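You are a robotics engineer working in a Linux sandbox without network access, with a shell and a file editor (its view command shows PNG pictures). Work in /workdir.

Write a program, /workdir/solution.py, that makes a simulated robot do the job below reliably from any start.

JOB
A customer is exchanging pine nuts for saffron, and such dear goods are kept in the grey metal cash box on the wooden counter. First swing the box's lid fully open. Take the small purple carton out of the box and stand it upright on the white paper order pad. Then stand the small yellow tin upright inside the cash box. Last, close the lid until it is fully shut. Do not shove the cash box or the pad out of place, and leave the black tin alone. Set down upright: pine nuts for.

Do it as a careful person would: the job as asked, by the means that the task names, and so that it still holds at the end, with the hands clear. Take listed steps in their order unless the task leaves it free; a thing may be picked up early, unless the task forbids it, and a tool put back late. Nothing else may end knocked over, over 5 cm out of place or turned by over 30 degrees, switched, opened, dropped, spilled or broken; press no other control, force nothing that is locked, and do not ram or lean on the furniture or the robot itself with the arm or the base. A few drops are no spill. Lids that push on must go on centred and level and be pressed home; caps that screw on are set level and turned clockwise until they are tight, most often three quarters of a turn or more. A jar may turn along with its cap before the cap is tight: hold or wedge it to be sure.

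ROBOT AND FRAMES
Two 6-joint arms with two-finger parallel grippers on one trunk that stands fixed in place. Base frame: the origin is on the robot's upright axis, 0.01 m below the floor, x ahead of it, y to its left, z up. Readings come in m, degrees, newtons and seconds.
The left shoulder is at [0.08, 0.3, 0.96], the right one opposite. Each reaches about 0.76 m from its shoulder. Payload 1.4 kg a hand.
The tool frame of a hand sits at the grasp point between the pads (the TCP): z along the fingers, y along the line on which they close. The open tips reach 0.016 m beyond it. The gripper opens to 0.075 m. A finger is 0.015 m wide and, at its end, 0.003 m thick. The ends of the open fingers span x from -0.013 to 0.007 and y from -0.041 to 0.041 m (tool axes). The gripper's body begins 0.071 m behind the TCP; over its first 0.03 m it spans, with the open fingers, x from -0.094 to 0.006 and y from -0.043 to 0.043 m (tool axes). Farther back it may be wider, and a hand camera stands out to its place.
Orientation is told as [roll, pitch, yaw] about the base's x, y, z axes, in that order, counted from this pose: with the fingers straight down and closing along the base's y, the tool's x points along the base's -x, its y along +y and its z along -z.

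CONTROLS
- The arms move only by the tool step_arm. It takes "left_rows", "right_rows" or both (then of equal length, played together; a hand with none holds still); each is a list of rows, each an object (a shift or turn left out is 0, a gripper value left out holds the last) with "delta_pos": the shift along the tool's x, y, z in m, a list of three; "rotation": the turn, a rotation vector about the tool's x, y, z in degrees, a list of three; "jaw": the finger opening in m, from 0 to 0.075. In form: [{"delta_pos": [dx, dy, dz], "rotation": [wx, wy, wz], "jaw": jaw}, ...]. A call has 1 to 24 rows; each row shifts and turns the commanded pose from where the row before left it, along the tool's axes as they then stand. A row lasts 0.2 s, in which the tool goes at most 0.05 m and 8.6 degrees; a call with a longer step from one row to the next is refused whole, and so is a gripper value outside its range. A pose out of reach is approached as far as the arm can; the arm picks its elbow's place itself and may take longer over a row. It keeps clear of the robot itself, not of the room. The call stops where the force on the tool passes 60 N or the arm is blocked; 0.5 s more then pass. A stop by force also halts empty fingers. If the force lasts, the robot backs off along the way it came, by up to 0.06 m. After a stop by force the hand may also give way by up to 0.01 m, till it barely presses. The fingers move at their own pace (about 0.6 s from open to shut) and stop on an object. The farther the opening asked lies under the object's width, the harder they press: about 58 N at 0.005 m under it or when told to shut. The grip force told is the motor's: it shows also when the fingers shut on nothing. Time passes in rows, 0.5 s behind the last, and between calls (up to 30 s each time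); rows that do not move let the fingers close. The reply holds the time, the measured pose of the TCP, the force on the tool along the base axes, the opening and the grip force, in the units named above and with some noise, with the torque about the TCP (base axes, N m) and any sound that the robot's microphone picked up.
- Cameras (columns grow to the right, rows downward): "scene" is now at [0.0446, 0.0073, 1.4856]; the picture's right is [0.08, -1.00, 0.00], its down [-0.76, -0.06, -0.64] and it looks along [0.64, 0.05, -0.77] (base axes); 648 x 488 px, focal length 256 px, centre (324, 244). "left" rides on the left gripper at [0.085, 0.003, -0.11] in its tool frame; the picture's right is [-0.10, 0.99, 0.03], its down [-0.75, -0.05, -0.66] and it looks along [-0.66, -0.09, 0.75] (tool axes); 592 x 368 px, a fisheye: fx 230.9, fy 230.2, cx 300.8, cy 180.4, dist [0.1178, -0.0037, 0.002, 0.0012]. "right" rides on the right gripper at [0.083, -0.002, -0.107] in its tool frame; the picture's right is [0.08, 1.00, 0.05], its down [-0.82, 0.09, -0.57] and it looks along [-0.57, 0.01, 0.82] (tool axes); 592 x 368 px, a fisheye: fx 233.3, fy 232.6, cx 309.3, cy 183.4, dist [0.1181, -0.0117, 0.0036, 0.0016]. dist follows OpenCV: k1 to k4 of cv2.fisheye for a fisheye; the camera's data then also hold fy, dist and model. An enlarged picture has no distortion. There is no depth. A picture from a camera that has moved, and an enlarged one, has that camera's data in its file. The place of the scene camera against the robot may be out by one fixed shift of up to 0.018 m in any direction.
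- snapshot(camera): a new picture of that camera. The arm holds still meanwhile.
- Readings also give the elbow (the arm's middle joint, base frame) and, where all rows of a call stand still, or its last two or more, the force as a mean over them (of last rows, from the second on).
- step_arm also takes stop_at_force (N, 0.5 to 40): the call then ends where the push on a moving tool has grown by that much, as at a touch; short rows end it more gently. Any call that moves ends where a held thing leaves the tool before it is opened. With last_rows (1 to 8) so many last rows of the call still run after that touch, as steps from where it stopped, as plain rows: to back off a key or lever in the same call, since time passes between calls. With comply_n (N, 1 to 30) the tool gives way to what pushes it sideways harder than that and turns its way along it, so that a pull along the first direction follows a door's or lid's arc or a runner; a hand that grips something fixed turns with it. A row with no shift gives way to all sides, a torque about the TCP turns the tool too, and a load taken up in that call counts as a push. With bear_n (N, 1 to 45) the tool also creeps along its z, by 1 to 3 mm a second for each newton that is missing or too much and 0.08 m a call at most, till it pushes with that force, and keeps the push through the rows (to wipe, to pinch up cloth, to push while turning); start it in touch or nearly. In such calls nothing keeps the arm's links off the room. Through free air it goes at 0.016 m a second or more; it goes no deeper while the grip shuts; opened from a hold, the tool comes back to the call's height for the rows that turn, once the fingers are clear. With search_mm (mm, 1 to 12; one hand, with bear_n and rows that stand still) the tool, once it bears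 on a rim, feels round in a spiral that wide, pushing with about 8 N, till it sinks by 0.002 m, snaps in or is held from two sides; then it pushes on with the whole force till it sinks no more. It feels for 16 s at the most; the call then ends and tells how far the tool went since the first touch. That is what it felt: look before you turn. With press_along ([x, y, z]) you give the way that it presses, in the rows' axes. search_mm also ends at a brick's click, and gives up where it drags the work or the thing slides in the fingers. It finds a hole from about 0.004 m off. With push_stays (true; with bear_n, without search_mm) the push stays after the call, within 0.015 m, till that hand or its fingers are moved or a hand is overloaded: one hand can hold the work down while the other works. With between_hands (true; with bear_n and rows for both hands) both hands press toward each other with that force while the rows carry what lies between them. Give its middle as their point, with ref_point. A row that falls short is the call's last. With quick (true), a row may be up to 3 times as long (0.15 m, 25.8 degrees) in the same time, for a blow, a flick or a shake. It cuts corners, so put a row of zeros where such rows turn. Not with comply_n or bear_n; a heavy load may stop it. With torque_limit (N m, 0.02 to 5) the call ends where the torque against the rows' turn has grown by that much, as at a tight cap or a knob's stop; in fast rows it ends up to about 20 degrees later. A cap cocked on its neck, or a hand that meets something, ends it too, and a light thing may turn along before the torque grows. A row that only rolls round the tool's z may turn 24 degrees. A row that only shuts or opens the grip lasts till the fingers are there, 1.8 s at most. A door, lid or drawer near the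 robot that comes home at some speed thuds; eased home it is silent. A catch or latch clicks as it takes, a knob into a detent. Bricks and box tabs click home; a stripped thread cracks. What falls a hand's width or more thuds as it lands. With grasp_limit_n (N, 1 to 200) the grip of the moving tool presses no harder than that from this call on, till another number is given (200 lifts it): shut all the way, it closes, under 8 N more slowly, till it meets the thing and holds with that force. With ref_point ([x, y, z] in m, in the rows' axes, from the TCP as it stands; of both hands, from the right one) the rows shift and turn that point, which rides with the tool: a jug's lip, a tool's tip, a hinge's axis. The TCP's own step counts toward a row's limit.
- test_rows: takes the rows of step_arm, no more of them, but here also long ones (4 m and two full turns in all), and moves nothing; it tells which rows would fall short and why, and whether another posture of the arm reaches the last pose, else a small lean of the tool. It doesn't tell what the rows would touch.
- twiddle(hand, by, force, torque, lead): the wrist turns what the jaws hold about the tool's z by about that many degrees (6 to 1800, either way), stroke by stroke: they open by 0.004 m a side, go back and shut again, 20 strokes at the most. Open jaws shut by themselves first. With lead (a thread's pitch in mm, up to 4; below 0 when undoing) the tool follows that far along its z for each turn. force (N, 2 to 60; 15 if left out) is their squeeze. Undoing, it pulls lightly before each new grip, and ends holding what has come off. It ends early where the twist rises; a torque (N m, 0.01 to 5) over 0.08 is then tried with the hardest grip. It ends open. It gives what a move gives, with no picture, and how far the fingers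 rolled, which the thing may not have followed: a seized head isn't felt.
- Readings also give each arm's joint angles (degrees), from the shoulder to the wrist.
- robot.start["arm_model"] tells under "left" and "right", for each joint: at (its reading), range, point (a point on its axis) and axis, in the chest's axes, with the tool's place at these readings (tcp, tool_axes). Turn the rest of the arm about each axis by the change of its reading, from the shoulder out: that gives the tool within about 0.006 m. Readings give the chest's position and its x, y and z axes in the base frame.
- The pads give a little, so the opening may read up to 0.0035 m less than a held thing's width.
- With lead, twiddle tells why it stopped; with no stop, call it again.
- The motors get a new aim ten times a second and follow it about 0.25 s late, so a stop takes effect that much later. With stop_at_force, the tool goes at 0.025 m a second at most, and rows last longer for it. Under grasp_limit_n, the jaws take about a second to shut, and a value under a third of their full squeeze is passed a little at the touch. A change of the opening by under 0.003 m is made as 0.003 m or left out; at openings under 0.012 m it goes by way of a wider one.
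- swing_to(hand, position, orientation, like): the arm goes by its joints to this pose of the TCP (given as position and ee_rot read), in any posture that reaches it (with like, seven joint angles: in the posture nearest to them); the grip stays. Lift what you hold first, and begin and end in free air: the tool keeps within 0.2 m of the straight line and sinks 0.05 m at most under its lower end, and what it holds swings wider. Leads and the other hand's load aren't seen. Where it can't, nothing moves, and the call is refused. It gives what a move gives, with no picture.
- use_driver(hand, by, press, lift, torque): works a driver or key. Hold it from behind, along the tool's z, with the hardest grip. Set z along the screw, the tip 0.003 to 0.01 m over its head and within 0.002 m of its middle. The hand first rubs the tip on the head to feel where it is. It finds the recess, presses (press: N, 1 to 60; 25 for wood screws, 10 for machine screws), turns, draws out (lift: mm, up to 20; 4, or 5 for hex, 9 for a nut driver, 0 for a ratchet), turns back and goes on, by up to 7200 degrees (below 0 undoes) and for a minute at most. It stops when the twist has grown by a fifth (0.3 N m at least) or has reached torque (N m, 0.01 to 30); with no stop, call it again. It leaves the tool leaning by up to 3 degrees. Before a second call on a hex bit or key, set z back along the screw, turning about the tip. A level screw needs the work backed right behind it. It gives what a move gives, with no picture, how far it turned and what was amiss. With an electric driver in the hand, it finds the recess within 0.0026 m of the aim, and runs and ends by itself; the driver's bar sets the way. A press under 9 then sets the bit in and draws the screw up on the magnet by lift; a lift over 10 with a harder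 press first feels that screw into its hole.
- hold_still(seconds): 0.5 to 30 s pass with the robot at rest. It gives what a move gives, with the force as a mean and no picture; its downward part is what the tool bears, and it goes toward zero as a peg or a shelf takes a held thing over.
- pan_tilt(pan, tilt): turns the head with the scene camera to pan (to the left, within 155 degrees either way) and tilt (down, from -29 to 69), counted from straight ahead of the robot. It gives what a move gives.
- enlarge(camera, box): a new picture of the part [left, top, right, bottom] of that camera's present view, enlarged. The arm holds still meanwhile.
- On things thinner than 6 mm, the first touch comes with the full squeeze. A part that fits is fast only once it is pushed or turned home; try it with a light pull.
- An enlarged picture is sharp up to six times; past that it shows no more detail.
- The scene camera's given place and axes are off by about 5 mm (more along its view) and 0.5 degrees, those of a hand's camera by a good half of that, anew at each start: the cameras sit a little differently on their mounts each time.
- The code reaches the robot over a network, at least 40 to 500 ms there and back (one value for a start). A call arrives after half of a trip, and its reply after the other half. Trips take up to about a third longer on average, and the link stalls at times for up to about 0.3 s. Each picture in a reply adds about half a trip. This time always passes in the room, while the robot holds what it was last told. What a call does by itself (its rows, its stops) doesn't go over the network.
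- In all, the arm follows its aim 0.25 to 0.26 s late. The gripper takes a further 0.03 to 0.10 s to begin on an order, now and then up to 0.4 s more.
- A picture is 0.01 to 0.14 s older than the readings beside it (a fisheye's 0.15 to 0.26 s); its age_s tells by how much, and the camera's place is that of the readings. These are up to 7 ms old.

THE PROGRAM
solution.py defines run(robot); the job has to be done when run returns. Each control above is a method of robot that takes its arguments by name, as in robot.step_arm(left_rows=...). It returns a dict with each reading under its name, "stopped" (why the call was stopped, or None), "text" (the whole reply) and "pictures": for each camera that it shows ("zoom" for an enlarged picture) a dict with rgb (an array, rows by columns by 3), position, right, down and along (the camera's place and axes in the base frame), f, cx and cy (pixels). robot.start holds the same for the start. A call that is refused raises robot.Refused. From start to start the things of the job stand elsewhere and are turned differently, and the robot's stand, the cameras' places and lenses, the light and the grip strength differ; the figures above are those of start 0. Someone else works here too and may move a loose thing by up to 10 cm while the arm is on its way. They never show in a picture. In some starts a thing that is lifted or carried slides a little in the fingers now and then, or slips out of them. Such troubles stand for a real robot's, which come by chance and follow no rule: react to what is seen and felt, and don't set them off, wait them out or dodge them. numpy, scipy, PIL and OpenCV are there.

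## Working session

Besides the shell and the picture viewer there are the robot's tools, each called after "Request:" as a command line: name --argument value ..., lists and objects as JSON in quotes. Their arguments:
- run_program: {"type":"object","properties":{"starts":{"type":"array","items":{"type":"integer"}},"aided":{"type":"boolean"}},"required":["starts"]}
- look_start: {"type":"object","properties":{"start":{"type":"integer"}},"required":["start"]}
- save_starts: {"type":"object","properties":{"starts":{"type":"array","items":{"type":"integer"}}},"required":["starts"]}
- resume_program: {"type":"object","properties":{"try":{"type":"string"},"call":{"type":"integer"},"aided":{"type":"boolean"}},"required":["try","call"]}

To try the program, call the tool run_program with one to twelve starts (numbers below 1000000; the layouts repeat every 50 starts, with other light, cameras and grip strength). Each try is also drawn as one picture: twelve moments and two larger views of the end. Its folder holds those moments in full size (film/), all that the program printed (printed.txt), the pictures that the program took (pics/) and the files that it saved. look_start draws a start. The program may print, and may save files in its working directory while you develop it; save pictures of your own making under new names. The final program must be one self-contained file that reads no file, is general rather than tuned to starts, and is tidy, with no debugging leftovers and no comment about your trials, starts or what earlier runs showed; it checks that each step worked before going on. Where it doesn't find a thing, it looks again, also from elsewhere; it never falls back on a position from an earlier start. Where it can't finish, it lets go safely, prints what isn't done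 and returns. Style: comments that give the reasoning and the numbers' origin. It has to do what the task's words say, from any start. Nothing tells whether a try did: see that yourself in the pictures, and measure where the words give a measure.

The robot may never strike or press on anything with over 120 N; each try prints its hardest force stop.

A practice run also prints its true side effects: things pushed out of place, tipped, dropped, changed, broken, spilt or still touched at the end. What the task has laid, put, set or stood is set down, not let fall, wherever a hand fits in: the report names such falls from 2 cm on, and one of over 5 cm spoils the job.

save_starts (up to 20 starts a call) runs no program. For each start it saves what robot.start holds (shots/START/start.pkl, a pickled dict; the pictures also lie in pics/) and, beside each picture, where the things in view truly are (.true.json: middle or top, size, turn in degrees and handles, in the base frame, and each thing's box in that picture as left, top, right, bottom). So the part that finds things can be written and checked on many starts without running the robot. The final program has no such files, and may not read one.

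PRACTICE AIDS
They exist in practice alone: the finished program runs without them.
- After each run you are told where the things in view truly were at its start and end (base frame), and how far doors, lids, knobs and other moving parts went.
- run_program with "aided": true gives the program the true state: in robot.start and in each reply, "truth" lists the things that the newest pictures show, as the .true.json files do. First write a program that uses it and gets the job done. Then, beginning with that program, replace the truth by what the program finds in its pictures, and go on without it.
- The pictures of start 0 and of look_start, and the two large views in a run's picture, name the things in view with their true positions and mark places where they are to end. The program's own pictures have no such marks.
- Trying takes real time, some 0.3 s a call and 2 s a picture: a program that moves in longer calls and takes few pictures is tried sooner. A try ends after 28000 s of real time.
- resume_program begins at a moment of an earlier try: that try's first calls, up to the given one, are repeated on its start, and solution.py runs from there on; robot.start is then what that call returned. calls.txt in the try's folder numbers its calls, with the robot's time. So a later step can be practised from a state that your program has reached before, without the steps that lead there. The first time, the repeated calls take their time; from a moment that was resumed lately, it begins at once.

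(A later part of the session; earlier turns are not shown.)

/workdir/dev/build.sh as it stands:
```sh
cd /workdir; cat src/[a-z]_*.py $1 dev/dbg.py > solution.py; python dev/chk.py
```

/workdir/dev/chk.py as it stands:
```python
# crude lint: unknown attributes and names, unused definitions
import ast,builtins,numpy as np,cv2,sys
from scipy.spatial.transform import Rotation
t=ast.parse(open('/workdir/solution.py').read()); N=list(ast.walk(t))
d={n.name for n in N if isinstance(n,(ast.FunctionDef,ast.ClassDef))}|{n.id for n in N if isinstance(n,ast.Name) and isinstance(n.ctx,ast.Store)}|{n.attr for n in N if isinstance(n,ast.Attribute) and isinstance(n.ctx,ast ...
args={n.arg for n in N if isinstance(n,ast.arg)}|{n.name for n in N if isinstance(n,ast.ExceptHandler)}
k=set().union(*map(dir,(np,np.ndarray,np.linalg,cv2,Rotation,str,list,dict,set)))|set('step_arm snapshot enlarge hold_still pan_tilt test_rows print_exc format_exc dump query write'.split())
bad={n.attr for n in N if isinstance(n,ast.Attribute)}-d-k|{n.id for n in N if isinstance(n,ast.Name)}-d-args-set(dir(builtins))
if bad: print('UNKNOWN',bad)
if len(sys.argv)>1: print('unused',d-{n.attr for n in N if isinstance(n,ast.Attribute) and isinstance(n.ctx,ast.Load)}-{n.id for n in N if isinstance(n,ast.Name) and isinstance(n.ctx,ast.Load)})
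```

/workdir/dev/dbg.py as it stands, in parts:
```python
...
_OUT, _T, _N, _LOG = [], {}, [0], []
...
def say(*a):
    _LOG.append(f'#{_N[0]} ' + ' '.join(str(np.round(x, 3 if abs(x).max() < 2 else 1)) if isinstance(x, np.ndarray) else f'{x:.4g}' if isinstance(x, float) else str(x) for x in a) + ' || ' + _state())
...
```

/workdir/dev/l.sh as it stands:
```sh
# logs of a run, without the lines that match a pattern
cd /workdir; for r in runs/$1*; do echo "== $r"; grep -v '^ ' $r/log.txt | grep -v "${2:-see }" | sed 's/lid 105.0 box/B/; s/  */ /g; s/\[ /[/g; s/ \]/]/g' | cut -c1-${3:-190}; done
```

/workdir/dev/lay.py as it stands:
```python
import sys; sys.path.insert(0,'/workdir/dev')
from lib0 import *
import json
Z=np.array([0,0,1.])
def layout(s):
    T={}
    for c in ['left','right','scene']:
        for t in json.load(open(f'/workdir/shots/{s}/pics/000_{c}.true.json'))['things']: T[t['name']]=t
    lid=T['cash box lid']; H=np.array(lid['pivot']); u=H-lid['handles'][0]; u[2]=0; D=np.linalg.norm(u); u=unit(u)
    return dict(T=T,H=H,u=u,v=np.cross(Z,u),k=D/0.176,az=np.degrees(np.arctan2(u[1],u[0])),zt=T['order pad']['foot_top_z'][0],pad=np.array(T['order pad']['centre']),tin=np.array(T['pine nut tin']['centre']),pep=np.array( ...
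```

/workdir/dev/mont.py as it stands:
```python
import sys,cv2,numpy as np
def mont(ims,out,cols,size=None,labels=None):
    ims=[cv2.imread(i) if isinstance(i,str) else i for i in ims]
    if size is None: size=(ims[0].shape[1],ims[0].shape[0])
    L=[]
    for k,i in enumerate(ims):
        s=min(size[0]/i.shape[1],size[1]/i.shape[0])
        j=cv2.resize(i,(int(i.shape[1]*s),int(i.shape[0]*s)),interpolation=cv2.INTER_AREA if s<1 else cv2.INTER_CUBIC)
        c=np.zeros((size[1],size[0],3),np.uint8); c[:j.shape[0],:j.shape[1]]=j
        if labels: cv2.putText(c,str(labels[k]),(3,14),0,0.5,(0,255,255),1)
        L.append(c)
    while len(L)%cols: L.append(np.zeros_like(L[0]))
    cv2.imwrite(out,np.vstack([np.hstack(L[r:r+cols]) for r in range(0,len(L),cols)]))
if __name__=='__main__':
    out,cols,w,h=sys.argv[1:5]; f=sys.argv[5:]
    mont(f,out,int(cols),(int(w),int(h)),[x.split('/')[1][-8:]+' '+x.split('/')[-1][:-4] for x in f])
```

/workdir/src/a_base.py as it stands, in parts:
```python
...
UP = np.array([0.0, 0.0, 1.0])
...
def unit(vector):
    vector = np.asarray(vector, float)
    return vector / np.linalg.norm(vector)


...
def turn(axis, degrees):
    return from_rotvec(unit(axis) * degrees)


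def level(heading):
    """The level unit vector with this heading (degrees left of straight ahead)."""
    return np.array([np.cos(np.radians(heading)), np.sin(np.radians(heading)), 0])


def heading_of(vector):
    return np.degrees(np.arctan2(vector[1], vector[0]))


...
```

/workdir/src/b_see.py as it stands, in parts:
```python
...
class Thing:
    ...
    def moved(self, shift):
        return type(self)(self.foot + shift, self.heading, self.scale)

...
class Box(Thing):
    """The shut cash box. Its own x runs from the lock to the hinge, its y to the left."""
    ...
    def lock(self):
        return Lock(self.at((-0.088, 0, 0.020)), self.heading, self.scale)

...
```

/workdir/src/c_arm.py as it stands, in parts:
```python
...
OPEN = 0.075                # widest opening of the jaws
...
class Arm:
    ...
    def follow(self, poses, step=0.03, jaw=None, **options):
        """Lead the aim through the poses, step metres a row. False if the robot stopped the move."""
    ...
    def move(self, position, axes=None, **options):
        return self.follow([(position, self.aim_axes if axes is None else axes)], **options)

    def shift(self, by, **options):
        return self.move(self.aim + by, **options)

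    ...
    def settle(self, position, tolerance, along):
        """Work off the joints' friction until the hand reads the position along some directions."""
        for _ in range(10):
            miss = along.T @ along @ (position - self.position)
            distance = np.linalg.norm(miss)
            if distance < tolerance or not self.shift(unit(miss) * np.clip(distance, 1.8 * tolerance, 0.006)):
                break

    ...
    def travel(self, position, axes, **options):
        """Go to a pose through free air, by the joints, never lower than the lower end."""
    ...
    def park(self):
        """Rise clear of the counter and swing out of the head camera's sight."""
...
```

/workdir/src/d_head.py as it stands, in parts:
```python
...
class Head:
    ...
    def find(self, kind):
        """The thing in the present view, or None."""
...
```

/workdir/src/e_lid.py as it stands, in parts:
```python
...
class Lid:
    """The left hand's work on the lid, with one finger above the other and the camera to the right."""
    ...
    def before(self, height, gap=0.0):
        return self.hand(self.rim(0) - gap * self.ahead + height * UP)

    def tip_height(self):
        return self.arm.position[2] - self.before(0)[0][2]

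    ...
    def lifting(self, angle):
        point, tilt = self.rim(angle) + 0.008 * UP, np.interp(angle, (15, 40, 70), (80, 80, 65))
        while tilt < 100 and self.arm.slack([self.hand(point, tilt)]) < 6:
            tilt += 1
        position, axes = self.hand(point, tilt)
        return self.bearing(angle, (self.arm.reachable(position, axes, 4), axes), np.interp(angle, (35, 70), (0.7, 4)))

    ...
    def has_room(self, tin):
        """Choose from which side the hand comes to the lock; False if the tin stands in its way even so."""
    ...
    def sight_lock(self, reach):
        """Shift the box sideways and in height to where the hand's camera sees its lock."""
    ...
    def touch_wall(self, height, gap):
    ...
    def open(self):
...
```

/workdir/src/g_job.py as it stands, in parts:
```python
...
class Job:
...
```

Request:
run_program --starts '[6,26,4,0]' --aided true

```text
start 6: the program ran to its end; ended at 59 s after 63 calls; force stops 0; side effects: none; picture: runs/033_start6/film.png
truly, at the start (base frame, m): cash box lid middle [0.505, 0.047, 0.983], turned to -0.0 degrees (shut 0.0, open 105.0); saffron carton middle [0.489, 0.04, 0.942], turned 111.0 degrees; order pad middle [0.561, -0.221, 0.912], turned 72.0 degrees; pine nut tin middle [0.398, -0.216, 0.937], turned 122.0 degrees; pepper tin middle [0.39, -0.327, 0.937], turned 130.0 degrees; cash box middle [0.507, 0.047, 0.934], turned -69.0 degrees; cash register drawer release key middle [0.611, -0.417, 1.077], slid to -0.0 (shut 0.0, open 0.004); cash register void key middle [0.608, -0.365, 1.077], slid to -0.0 (shut 0.0, open 0.004); cash register total key middle [0.617, -0.521, 1.077], slid to -0.0 (shut 0.0, open 0.004); cash register drawer middle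 [0.625, -0.515, 0.943], slid to 0.0 (shut 0.0, open 0.24); cash register juice key middle [0.661, -0.414, 1.077], slid to -0.0 (shut 0.0, open 0.004); cash register chestnuts key middle [0.664, -0.466, 1.077], slid to -0.0 (shut 0.0, open 0.004); cash register bag key middle [0.658, -0.362, 1.077], slid to -0.0 (shut 0.0, open 0.004); cash register parsley key middle [0.667, -0.518, 1.077], slid to -0.0 (shut 0.0, open 0.004)
truly, at the end (base frame, m): cash box lid middle [0.628, 0.093, 1.04], turned to 105.0 degrees (shut 0.0, open 105.0); saffron carton middle [0.491, 0.04, 0.942], turned 111.0 degrees; order pad middle [0.561, -0.221, 0.912], turned 72.0 degrees; pine nut tin middle [0.398, -0.216, 0.937], turned 122.0 degrees; cash box top [0.509, 0.047, 0.912], turned -69.0 degrees; pepper tin middle [0.39, -0.327, 0.937], turned 130.0 degrees; cash box middle [0.509, 0.047, 0.934], turned -69.0 degrees; cash register drawer release key middle [0.611, -0.417, 1.077], slid to -0.0 (shut 0.0, open 0.004); cash register void key middle [0.608, -0.365, 1.077], slid to -0.0 (shut 0.0, open 0.004); cash register total key middle [0.617, -0.521, 1.077], slid to -0.0 (shut 0.0, open 0.004); cash register juice key middle [0.661, -0.414, 1.077], slid to -0.0 (shut 0.0, open 0.004); cash register bag key middle [0.658, -0.362, 1.077], slid to -0.0 (shut 0.0, open 0.004); cash register chestnuts key middle [0.664, -0.466, 1.077], slid to -0.0 (shut 0.0, open 0.004); cash register drawer middle [0.625, -0.515, 0.943], slid to 0.0 (shut 0.0, open 0.24); cash register parsley key middle [0.667, -0.518, 1.077], slid to -0.0 (shut 0.0, open 0.004); cash register wine key middle [0.711, -0.412, 1.077], slid to -0.0 (shut 0.0, open 0.004)
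truly, parts that move: cash box lid turns from 0 (shut) to 105 (open) degrees: -0 at the start, -0 to 105 on the way, 105 at the end; cash register drawer release key slides from 0 (shut) to 4 (open) mm: -0 at the start, -0 to -0 on the way, -0 at the end; cash register void key slides from 0 (shut) to 4 (open) mm: -0 at the start, -0 to -0 on the way, -0 at the end; cash register total key slides from 0 (shut) to 4 (open) mm: -0 at the start, -0 to -0 on the way, -0 at the end; cash register drawer slides from 0 (shut) to 240 (open) mm: 0 at the start, 0 to 0 on the way, 0 at the end; cash register juice key slides from 0 (shut) to 4 (open) mm: -0 at the start, -0 to -0 on the way, -0 at the end; cash register chestnuts key slides from 0 (shut) to 4 (open) mm: -0 at the start, -0 to -0 on the way, -0 at the end; cash register bag key slides from 0 (shut) to 4 (open) mm: -0 at the start, -0 to -0 on the way, -0 at the end
RES 29 44 57 64 68 72 77 87 105 105 105 105
Failure('the left arm cannot reach that far')

start 26: the program ran to its end; ended at 130 s after 160 calls; force stops 0; side effects: none; picture: runs/033_start26/film.png
truly, at the start (base frame, m): cash box lid middle [0.58, 0.147, 0.963], turned to -0.0 degrees (shut 0.0, open 105.0); saffron carton middle [0.563, 0.147, 0.924], turned 88.0 degrees; order pad middle [0.715, -0.14, 0.894], turned -93.0 degrees; pine nut tin middle [0.464, -0.125, 0.921], turned -171.0 degrees; pepper tin middle [0.484, -0.253, 0.921], turned 128.0 degrees; cash box middle [0.582, 0.146, 0.915], turned -92.0 degrees
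truly, at the end (base frame, m): cash box lid middle [0.56, 0.132, 0.963], turned to -0.0 degrees (shut 0.0, open 105.0); order pad middle [0.715, -0.14, 0.894], turned -93.0 degrees; pine nut tin middle [0.464, -0.125, 0.921], turned -171.0 degrees; cash box top [0.562, 0.133, 0.894], turned -81.0 degrees; cash box middle [0.562, 0.133, 0.915], turned -81.0 degrees; pepper tin middle [0.484, -0.253, 0.921], turned 128.0 degrees; cash register void key middle [0.723, -0.317, 1.059], slid to -0.0 (shut 0.0, open 0.004); cash register bag key middle [0.772, -0.311, 1.059], slid to -0.0 (shut 0.0, open 0.004); cash register granita key middle [0.822, -0.305, 1.059], slid to -0.0 (shut 0.0, open 0.004)
truly, parts that move: cash box lid turns from 0 (shut) to 105 (open) degrees: -0 at the start, -0 to 0.1 on the way, -0 at the end; cash register void key slides from 0 (shut) to 4 (open) mm: -0 at the start, -0 to -0 on the way, -0 at the end; cash register bag key slides from 0 (shut) to 4 (open) mm: -0 at the start, -0 to -0 on the way, -0 at the end; cash register granita key slides from 0 (shut) to 4 (open) mm: -0 at the start, -0 to -0 on the way, -0 at the end
RES -0 -0 -0 -0 -0 -0 -0 -0 -0 -0 -0 -0
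Failure('the left arm cannot reach that far')

start 4: the program ran to its end; ended at 70 s after 58 calls; force stops 0; side effects: the hand isn't clear of cash box lid; picture: runs/033_start4/film.png
truly, at the start (base frame, m): cash box lid middle [0.654, 0.168, 0.99], turned to -0.0 degrees (shut 0.0, open 105.0); saffron carton middle [0.635, 0.168, 0.944], turned 90.0 degrees; order pad middle [0.662, -0.06, 0.914], turned -57.0 degrees; pine nut tin middle [0.493, -0.117, 0.939], turned 6.0 degrees; pepper tin middle [0.489, -0.195, 0.939], turned 89.0 degrees; cash box middle [0.656, 0.168, 0.938], turned -90.0 degrees; cash register drawer middle [0.721, -0.411, 0.944], slid to 0.0 (shut 0.0, open 0.24)
truly, at the end (base frame, m): cash box lid middle [0.795, 0.167, 1.051], turned to 105.0 degrees (shut 0.0, open 105.0); saffron carton middle [0.662, 0.1, 0.944], turned 91.0 degrees; order pad middle [0.662, -0.06, 0.914], turned -57.0 degrees; pine nut tin middle [0.493, -0.117, 0.939], turned 6.0 degrees; cash box top [0.658, 0.168, 0.914], turned -90.0 degrees; cash box middle [0.658, 0.168, 0.938], turned -90.0 degrees; pepper tin middle [0.489, -0.195, 0.939], turned 89.0 degrees; cash register bag key middle [0.771, -0.264, 1.078], slid to -0.0 (shut 0.0, open 0.004); cash register void key middle [0.721, -0.261, 1.078], slid to -0.0 (shut 0.0, open 0.004); cash register granita key middle [0.821, -0.267, 1.078], slid to -0.0 (shut 0.0, open 0.004); cash register total key middle [0.712, -0.417, 1.078], slid to -0.0 (shut 0.0, open 0.004)
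truly, parts that move: cash box lid turns from 0 (shut) to 105 (open) degrees: -0 at the start, -0 to 105 on the way, 105 at the end; cash register drawer slides from 0 (shut) to 240 (open) mm: 0 at the start, 0 to 0 on the way, 0 at the end; cash register drawer release key slides from 0 (shut) to 4 (open) mm: -0 at the start, -0 to -0 on the way, -0 at the end; cash register void key slides from 0 (shut) to 4 (open) mm: -0 at the start, -0 to -0 on the way, -0 at the end; cash register total key slides from 0 (shut) to 4 (open) mm: -0 at the start, -0 to -0 on the way, -0 at the end; cash register bag key slides from 0 (shut) to 4 (open) mm: -0 at the start, -0 to -0 on the way, -0 at the end; cash register granita key slides from 0 (shut) to 4 (open) mm: -0 at the start, -0 to -0 on the way, -0 at the end
RES 28 44 51 58 59 63 70 77 105 105 105 105
Failure('the left arm cannot reach that far')

start 0: the program ran to its end; ended at 51 s after 58 calls; force stops 0; side effects: none; picture: runs/033_start0/film.png
truly, at the start (base frame, m): cash box lid middle [0.509, 0.063, 0.988], turned to -0.0 degrees (shut 0.0, open 105.0); saffron carton middle [0.491, 0.065, 0.944], turned 82.0 degrees; order pad middle [0.626, -0.152, 0.914], turned 174.0 degrees; pine nut tin middle [0.506, -0.137, 0.939], turned -167.0 degrees; pepper tin middle [0.435, -0.318, 0.939], turned 79.0 degrees; cash box middle [0.511, 0.063, 0.937], turned -98.0 degrees; cash register void key middle [0.656, -0.343, 1.078], slid to -0.0 (shut 0.0, open 0.004); cash register drawer release key middle [0.662, -0.395, 1.078], slid to -0.0 (shut 0.0, open 0.004); cash register drawer middle [0.683, -0.491, 0.944], slid to 0.0 (shut 0.0, open 0.24); cash register bag key middle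 [0.706, -0.337, 1.078], slid to -0.0 (shut 0.0, open 0.004)
truly, at the end (base frame, m): cash box lid middle [0.646, 0.042, 1.046], turned to 105.0 degrees (shut 0.0, open 105.0); saffron carton middle [0.496, 0.012, 0.944], turned 83.0 degrees; order pad middle [0.626, -0.152, 0.914], turned 174.0 degrees; pine nut tin middle [0.506, -0.137, 0.939], turned -167.0 degrees; cash box top [0.515, 0.06, 0.914], turned -98.0 degrees; cash box middle [0.515, 0.06, 0.937], turned -98.0 degrees; pepper tin middle [0.435, -0.318, 0.939], turned 79.0 degrees; cash register bag key middle [0.706, -0.337, 1.078], slid to -0.0 (shut 0.0, open 0.004); cash register void key middle [0.656, -0.343, 1.078], slid to -0.0 (shut 0.0, open 0.004); cash register granita key middle [0.755, -0.331, 1.078], slid to -0.0 (shut 0.0, open 0.004); cash register drawer release key middle [0.662, -0.395, 1.078], slid to -0.0 (shut 0.0, open 0.004); cash register total key middle [0.675, -0.498, 1.078], slid to -0.0 (shut 0.0, open 0.004); cash register juice key middle [0.712, -0.388, 1.078], slid to -0.0 (shut 0.0, open 0.004); cash register wine key middle [0.761, -0.382, 1.078], slid to -0.0 (shut 0.0, open 0.004); cash register chestnuts key middle [0.718, -0.44, 1.078], slid to -0.0 (shut 0.0, open 0.004); cash register drawer middle [0.683, -0.491, 0.944], slid to 0.0 (shut 0.0, open 0.24)
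truly, parts that move: cash box lid turns from 0 (shut) to 105 (open) degrees: -0 at the start, -0 to 105 on the way, 105 at the end; cash register void key slides from 0 (shut) to 4 (open) mm: -0 at the start, -0 to -0 on the way, -0 at the end; cash register drawer release key slides from 0 (shut) to 4 (open) mm: -0 at the start, -0 to -0 on the way, -0 at the end; cash register drawer slides from 0 (shut) to 240 (open) mm: 0 at the start, 0 to 0 on the way, 0 at the end; cash register bag key slides from 0 (shut) to 4 (open) mm: -0 at the start, -0 to -0 on the way, -0 at the end; cash register juice key slides from 0 (shut) to 4 (open) mm: -0 at the start, -0 to -0 on the way, -0 at the end; cash register total key slides from 0 (shut) to 4 (open) mm: -0 at the start, -0 to -0 on the way, -0 at the end; cash register chestnuts key slides from 0 (shut) to 4 (open) mm: -0 at the start, -0 to -0 on the way, -0 at the end
RES 27 42 50 56 60 63 67 72 80 105 105 105
Failure('the left arm cannot reach that far')
```

```bash
cd /workdir && sh dev/l.sh 033 'see \|lock\|Trace\|run_path\|range' 130; cd dev; cat > m2.py <<'E'
from see import *
ims=[];lab=[]
for r in sys.argv[3:]:
    for e in pickle.load(open(f'/workdir/runs/{r}/out.pkl','rb')):
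        if e['tag']==sys.argv[1]: ims.append(np.ascontiguousarray(e['picture']['rgb'][:,:,::-1])); lab.append(r)
cols=int(sys.argv[2]); w=min(592,1700//cols); mont(ims,'/workdir/pics/m.png',cols,(w,int(w*0.65)),lab)
E
python m2.py arc 2 033_start6 033_start4 033_start0
```

```text
== runs/033_start0
#8 lid plan -5 0.1524 || lid -0.0 box 0,0 y0 t0
#36 touched 3 [-3.1 -0.6 1.1] || lid -0.0 box 2,-2 y0 t0 carton [0.494, 0.013, 0.944] t0 y82
#39 touch height -0.02422 || lid -0.0 box 2,-2 y0 t0
#42 FLICK 0.1 0.04858 [-2.3 -1.6 -24.3] || lid 15.1 box 4,-2 y0 t0 carton [0.495, 0.013, 0.944] t0 y82
#43 arc 30 [-4.7 -2. -23.7] || lid 27.4 box 4,-3 y0 t0 carton [0.496, 0.012, 0.944] t0 y83
#44 arc 45 [-6.7 -2.8 -8.5] || lid 41.7 box 4,-3 y0 t0
#45 arc 60 [-6.4 -2.8 -8.1] || lid 49.7 box 4,-3 y0 t0
#46 arc 70 [-4.9 -1.7 -2.4] || lid 56.3 box 4,-3 y0 t0
#49 arc 75 [-5.2 -0.1 -1.5] || lid 59.5 box 4,-3 y0 t0
#50 arc 80 [-5.2 -0.3 -1.2] || lid 62.7 box 4,-3 y0 t0
#51 arc 85 [-4. -0.2 0.6] || lid 66.7 box 4,-3 y0 t0
#52 arc 90 [-2.8 -0.2 2.2] || lid 72.4 box 4,-3 y0 t0
#55 arc 95 [-2.4 0.3 4.8] || lid 79.8 box 4,-3 y0 t0
#56 arc 100 [-1.8 -1.3 4.1] || B 4,-3 y0 t0
#57 arc 105 [-0.8 -1.7 5.4] || B 4,-3 y0 t0
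#58 arc 108 [-2. -3.2 4.4] || B 4,-3 y0 t0

#58 end || B 4,-3 y0 t0
== runs/033_start26
#8 lid plan -5 0.1584 || lid -0.0 box 0,0 y0 t0
#50 touched 5 [24.7 -3.5 2.9] || lid -0.0 box 5,-1 y0 t0 carton [0.568, 0.146, 0.924] t0 y88
#53 touch height -0.01072 || lid -0.0 box 5,-1 y0 t0
#56 FLICK 0.1 0.05348 [-3.7 -1.2 -15.5] || lid 0.0 box -5,0 y0 t21 carton [0.625, 0.145, 0.931] t21 y88
#63 touched 5 [-17.6 -7.4 19.4] || lid -0.0 box -9,-5 y4 t0 carton [0.627, 0.143, 0.924] t0 y92
#66 touch height -0.005953 || lid -0.0 box -9,-5 y4 t0
#80 touched 0.6 [4.6 -1.6 3.] || lid -0.0 box -9,-5 y4 t0 carton [0.628, 0.143, 0.924] t0 y92
#83 touch height -0.01729 || lid -0.0 box -9,-5 y4 t0
#86 FLICK 0.13 0.05901 [-2.5 -1.1 -9.8] || lid 0.0 box -18,-5 y4 t25 carton [0.617, 0.144, 0.929] t25 y92
#95 touched 8 [-14.4 -10.2 18.] || lid -0.0 box -19,-10 y8 t0 carton [0.617, 0.142, 0.924] t0 y96
#98 touch height -0.003987 || lid -0.0 box -19,-10 y8 t0
#114 touched 7.4 [9.3 -5.8 3.] || lid -0.0 box -14,-13 y10 t0 carton [0.622, 0.142, 0.924] t0 y98
#117 touch height -0.01899 || lid -0.0 box -14,-13 y10 t0
#120 !! None ['heard: click'] || lid -0.0 box -17,-13 y9 t0 carton [0.617, 0.141, 0.924] t0 y97
#120 FLICK 0.1 0.07211 [-1.1 -0.8 3.3] || lid -0.0 box -17,-13 y9 t0
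#137 touched 9.4 [2.4 -5.1 3.5] || lid -0.0 box -12,-13 y12 t0 carton [0.622, 0.143, 0.924] t0 y100
#140 touch height -0.01849 || lid -0.0 box -12,-13 y12 t0
#143 FLICK 0.08 0.07331 [1.4 -1.2 4.4] || lid -0.0 box -20,-13 y11 t0 carton [0.597, 0.139, 0.924] t0 y94
#145 arc 30 [-2.7 -2.5 0.7] || lid -0.0 box -20,-13 y11 t0
#146 arc 45 [-3.4 -2.6 1.6] || lid -0.0 box -20,-13 y11 t0
#147 arc 60 [-2.6 -1.9 1.7] || lid -0.0 box -20,-13 y11 t0
#148 arc 70 [-2.6 -3.3 2.6] || lid -0.0 box -20,-13 y11 t0
#151 arc 75 [-3. -3.3 2.6] || lid -0.0 box -20,-13 y11 t0
#152 arc 80 [-2.9 -3. 3.3] || lid -0.0 box -20,-13 y11 t0
#153 arc 85 [-3.3 -2.9 4.2] || lid -0.0 box -20,-13 y11 t0
#154 arc 90 [-2.3 -3.2 4.3] || lid -0.0 box -20,-13 y11 t0
#157 arc 95 [-2.9 -3.3 4.6] || lid -0.0 box -20,-13 y11 t0
#158 arc 100 [-2.2 -2.4 4.7] || lid -0.0 box -20,-13 y11 t0
#159 arc 105 [-2.3 -2.5 5.8] || lid -0.0 box -20,-13 y11 t0
#160 arc 108 [-1.4 -2.5 5.7] || lid -0.0 box -20,-13 y11 t0

#160 end || lid -0.0 box -20,-13 y11 t0
== runs/033_start4
#8 lid plan -5 0.1674 || lid -0.0 box 0,0 y0 t0
#36 touched 1.4 [-2.1 -1.6 -1.3] || lid -0.0 box 1,0 y0 t0 carton [0.661, 0.1, 0.944] t0 y91
#39 touch height -0.02333 || lid -0.0 box 1,0 y0 t0
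#42 FLICK 0.1 0.04967 [-5.9 -3.3 -26.9] || lid 15.5 box 2,0 y0 t0 carton [0.662, 0.1, 0.944] t0 y91
#43 arc 30 [-5.4 -2.9 -24.7] || lid 28.3 box 2,0 y0 t0
#44 arc 45 [-5.8 -4.6 -6.8] || lid 43.5 box 2,0 y0 t0
#45 arc 60 [-6.1 -5.5 -7.7] || lid 51.2 box 2,0 y0 t0
#46 arc 70 [-4.7 -4.4 -0.2] || lid 57.9 box 2,0 y0 t0
#49 arc 75 [-4.4 -3.3 -2.4] || lid 59.0 box 2,0 y0 t0
#50 arc 80 [-3.8 -3.6 0.6] || lid 63.3 box 2,0 y0 t0
#51 arc 85 [-4.4 -3. 2.] || lid 69.6 box 2,0 y0 t0
#52 arc 90 [-4.9 -3.1 7.] || lid 76.9 box 2,0 y0 t0
#55 arc 95 [-3.2 -2.9 4.1] || B 2,0 y0 t1 carton [0.662, 0.1, 0.945] t1 y91
#56 arc 100 [-4.2 -2.7 2.6] || B 2,0 y0 t0 carton [0.662, 0.1, 0.944] t0 y91
#57 arc 105 [-3.5 -3.1 5.3] || B 2,0 y0 t0
#58 arc 108 [-5.3 -2.8 11.8] || B 2,0 y0 t0

#58 end || B 2,0 y0 t0
== runs/033_start6
#8 lid plan -25 0.1286 || lid -0.0 box 0,0 y0 t0
#41 touched 1.6 [1.1 -1.2 -2.8] || lid -0.0 box 2,0 y0 t0 carton [0.491, 0.04, 0.942] t0 y111
#44 touch height -0.0281 || lid -0.0 box 2,0 y0 t0
#47 FLICK 0.1 0.0595 [-4.2 -1.2 -10.2] || lid 20.8 box 2,0 y0 t0
#48 arc 30 [-4.8 -5.5 -23.2] || lid 29.1 box 2,0 y0 t0
#49 arc 45 [-6.2 -6.8 -9.] || lid 44.1 box 2,0 y0 t0
#50 arc 60 [-5.2 -4. -0.9] || lid 56.6 box 2,0 y0 t0
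#51 arc 70 [-3.8 -3.1 1.1] || lid 64.0 box 2,0 y0 t0
#54 arc 75 [-3.4 -2.2 0.8] || lid 67.8 box 3,0 y0 t0
#55 arc 80 [-2.5 -1.1 2.1] || lid 72.3 box 3,0 y0 t0
#56 arc 85 [-1.7 0.1 2.2] || lid 76.7 box 3,0 y0 t0
#57 arc 90 [-0.9 -0.5 2.5] || lid 87.4 box 3,0 y0 t0
#60 arc 95 [-1.486 -0.275 1.32] || B 2,0 y0 t0
#61 arc 100 [-1.4 -1.4 2.7] || B 2,0 y0 t0
#62 arc 105 [-2.1 -0.5 2.9] || B 2,0 y0 t0
#63 arc 108 [-2.1 -1.7 2.6] || B 2,0 y0 t0

#63 end || B 2,0 y0 t0
```

View /workdir/pics/m.png

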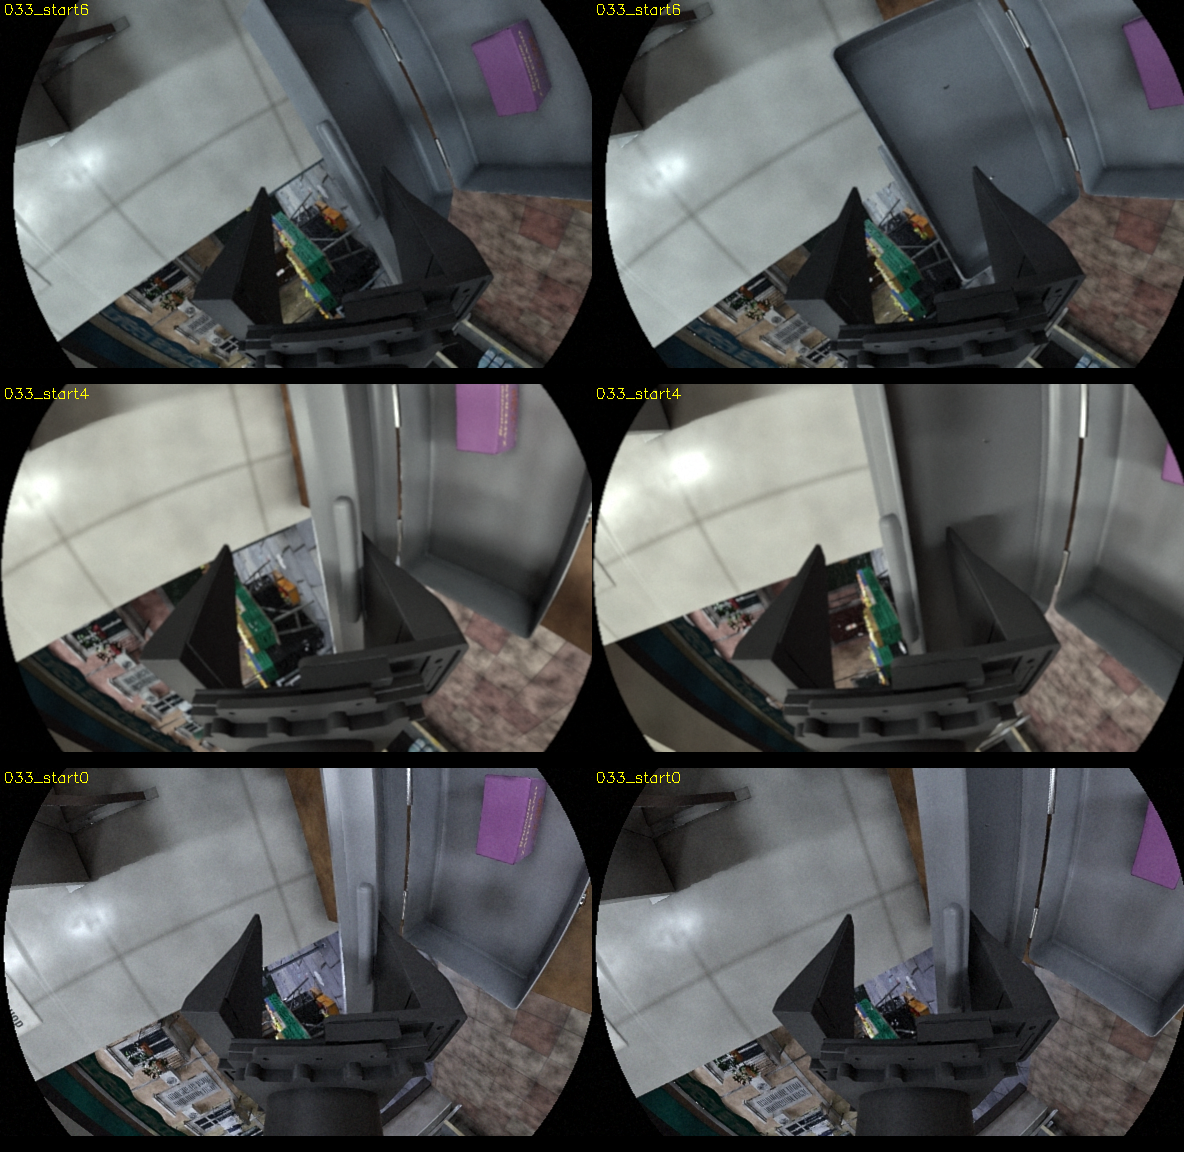

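```bash
cd /workdir && cat > dev/x_flick.py <<'E'
VAR=[(.149,15,32,.005),(.12,15,25,0),(.12,15,25,.008),(.12,15,32,0),(.149,0,30,0),(.149,8,30,.005),(.149,25,38,.005),(.10,20,25,.005),(.149,15,38,0),(.12,8,25,0)]
def run(robot):
    job=Job(robot); job.right.park(); job.left.park(); arm=job.left
    lid=Lid(arm,job.head,job.find(Box)); lid.has_room(job.head.find(Tin))
    arm.travel(*lid.before(0.07, 0.05), jaw=OPEN); arm.move(*lid.before(-0.005, 0.05)); lid.sight_lock(0.05)
    lid.touch_wall(-0.022,0.04); lead=(arm.aim - arm.position) @ lid.ahead
    arm.move(*lid.before(-0.034, 0.025), step=0.01); lid.sight_lock(0.024)
    H=lambda:np.array(_T['cash box lid']['handles'][0]); Y=lambda:heading_of(np.array(_T['cash box lid']['pivot'])-H())
    h0,y0,b0=H(),Y(),lid.box; res=[]
    try:
      for stroke,pitch,end,fwd in VAR:
        h=H(); pv=np.array(_T['cash box lid']['pivot']); b=Box(b0.foot,b0.heading+Y()-y0,b0.scale); lid.box=b.moved(b0.lock().foot-b.lock().foot+h-h0); lid.ahead=level(b.heading); start=lid.before(-0.035)[0]
        arm.move(*lid.before(-0.034, 0.025), step=0.01)
        arm.move(start - 0.015 * lid.ahead, step=0.01); arm.settle(start, 0.003, UP[None]); arm.shift((0.014 + lead) * lid.ahead, step=0.005)
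        top = arm.aim + stroke * unit(UP + 0.04 * lid.ahead), turn(level(lid.box.heading + 90), pitch) @ arm.aim_axes
        p,a=lid.lifting(end); arm.heard=''
        arm.follow([top,(p+fwd*lid.ahead,a)], step=0.15, quick=True)
        ang=_T['cash box lid']['now']; tl=_T['cash box']['tilt']; c='c' if 'click' in arm.heard else ''; th=lid.tip_height(); d=(_T['cash box lid']['pivot']-pv)@lid.ahead*1000
        say('flick',stroke,pitch,end,(arm.position-arm.aim)*1000)
        res.append(f"{ang:.0f}{c}{'T' if tl>3 else '' if ang>3 else '^' if th>0.02 else '_'}/{d:.0f}")
        if ang>3 or tl>3: arm.follow([lid.lifting(x) for x in [*range(end,2,-5),0]],step=0.01)
        if tl>3 or th<0.02: arm.move(*lid.before(-0.02), step=0.01)
        arm.shift(-(0.025+(arm.aim-lid.before(0)[0])@lid.ahead)*lid.ahead,step=0.01)
    finally: print('RES',' '.join(f'{r:8}' for r in res))
E
sh dev/build.sh dev/x_flick.py
```

```text
(no output)
```

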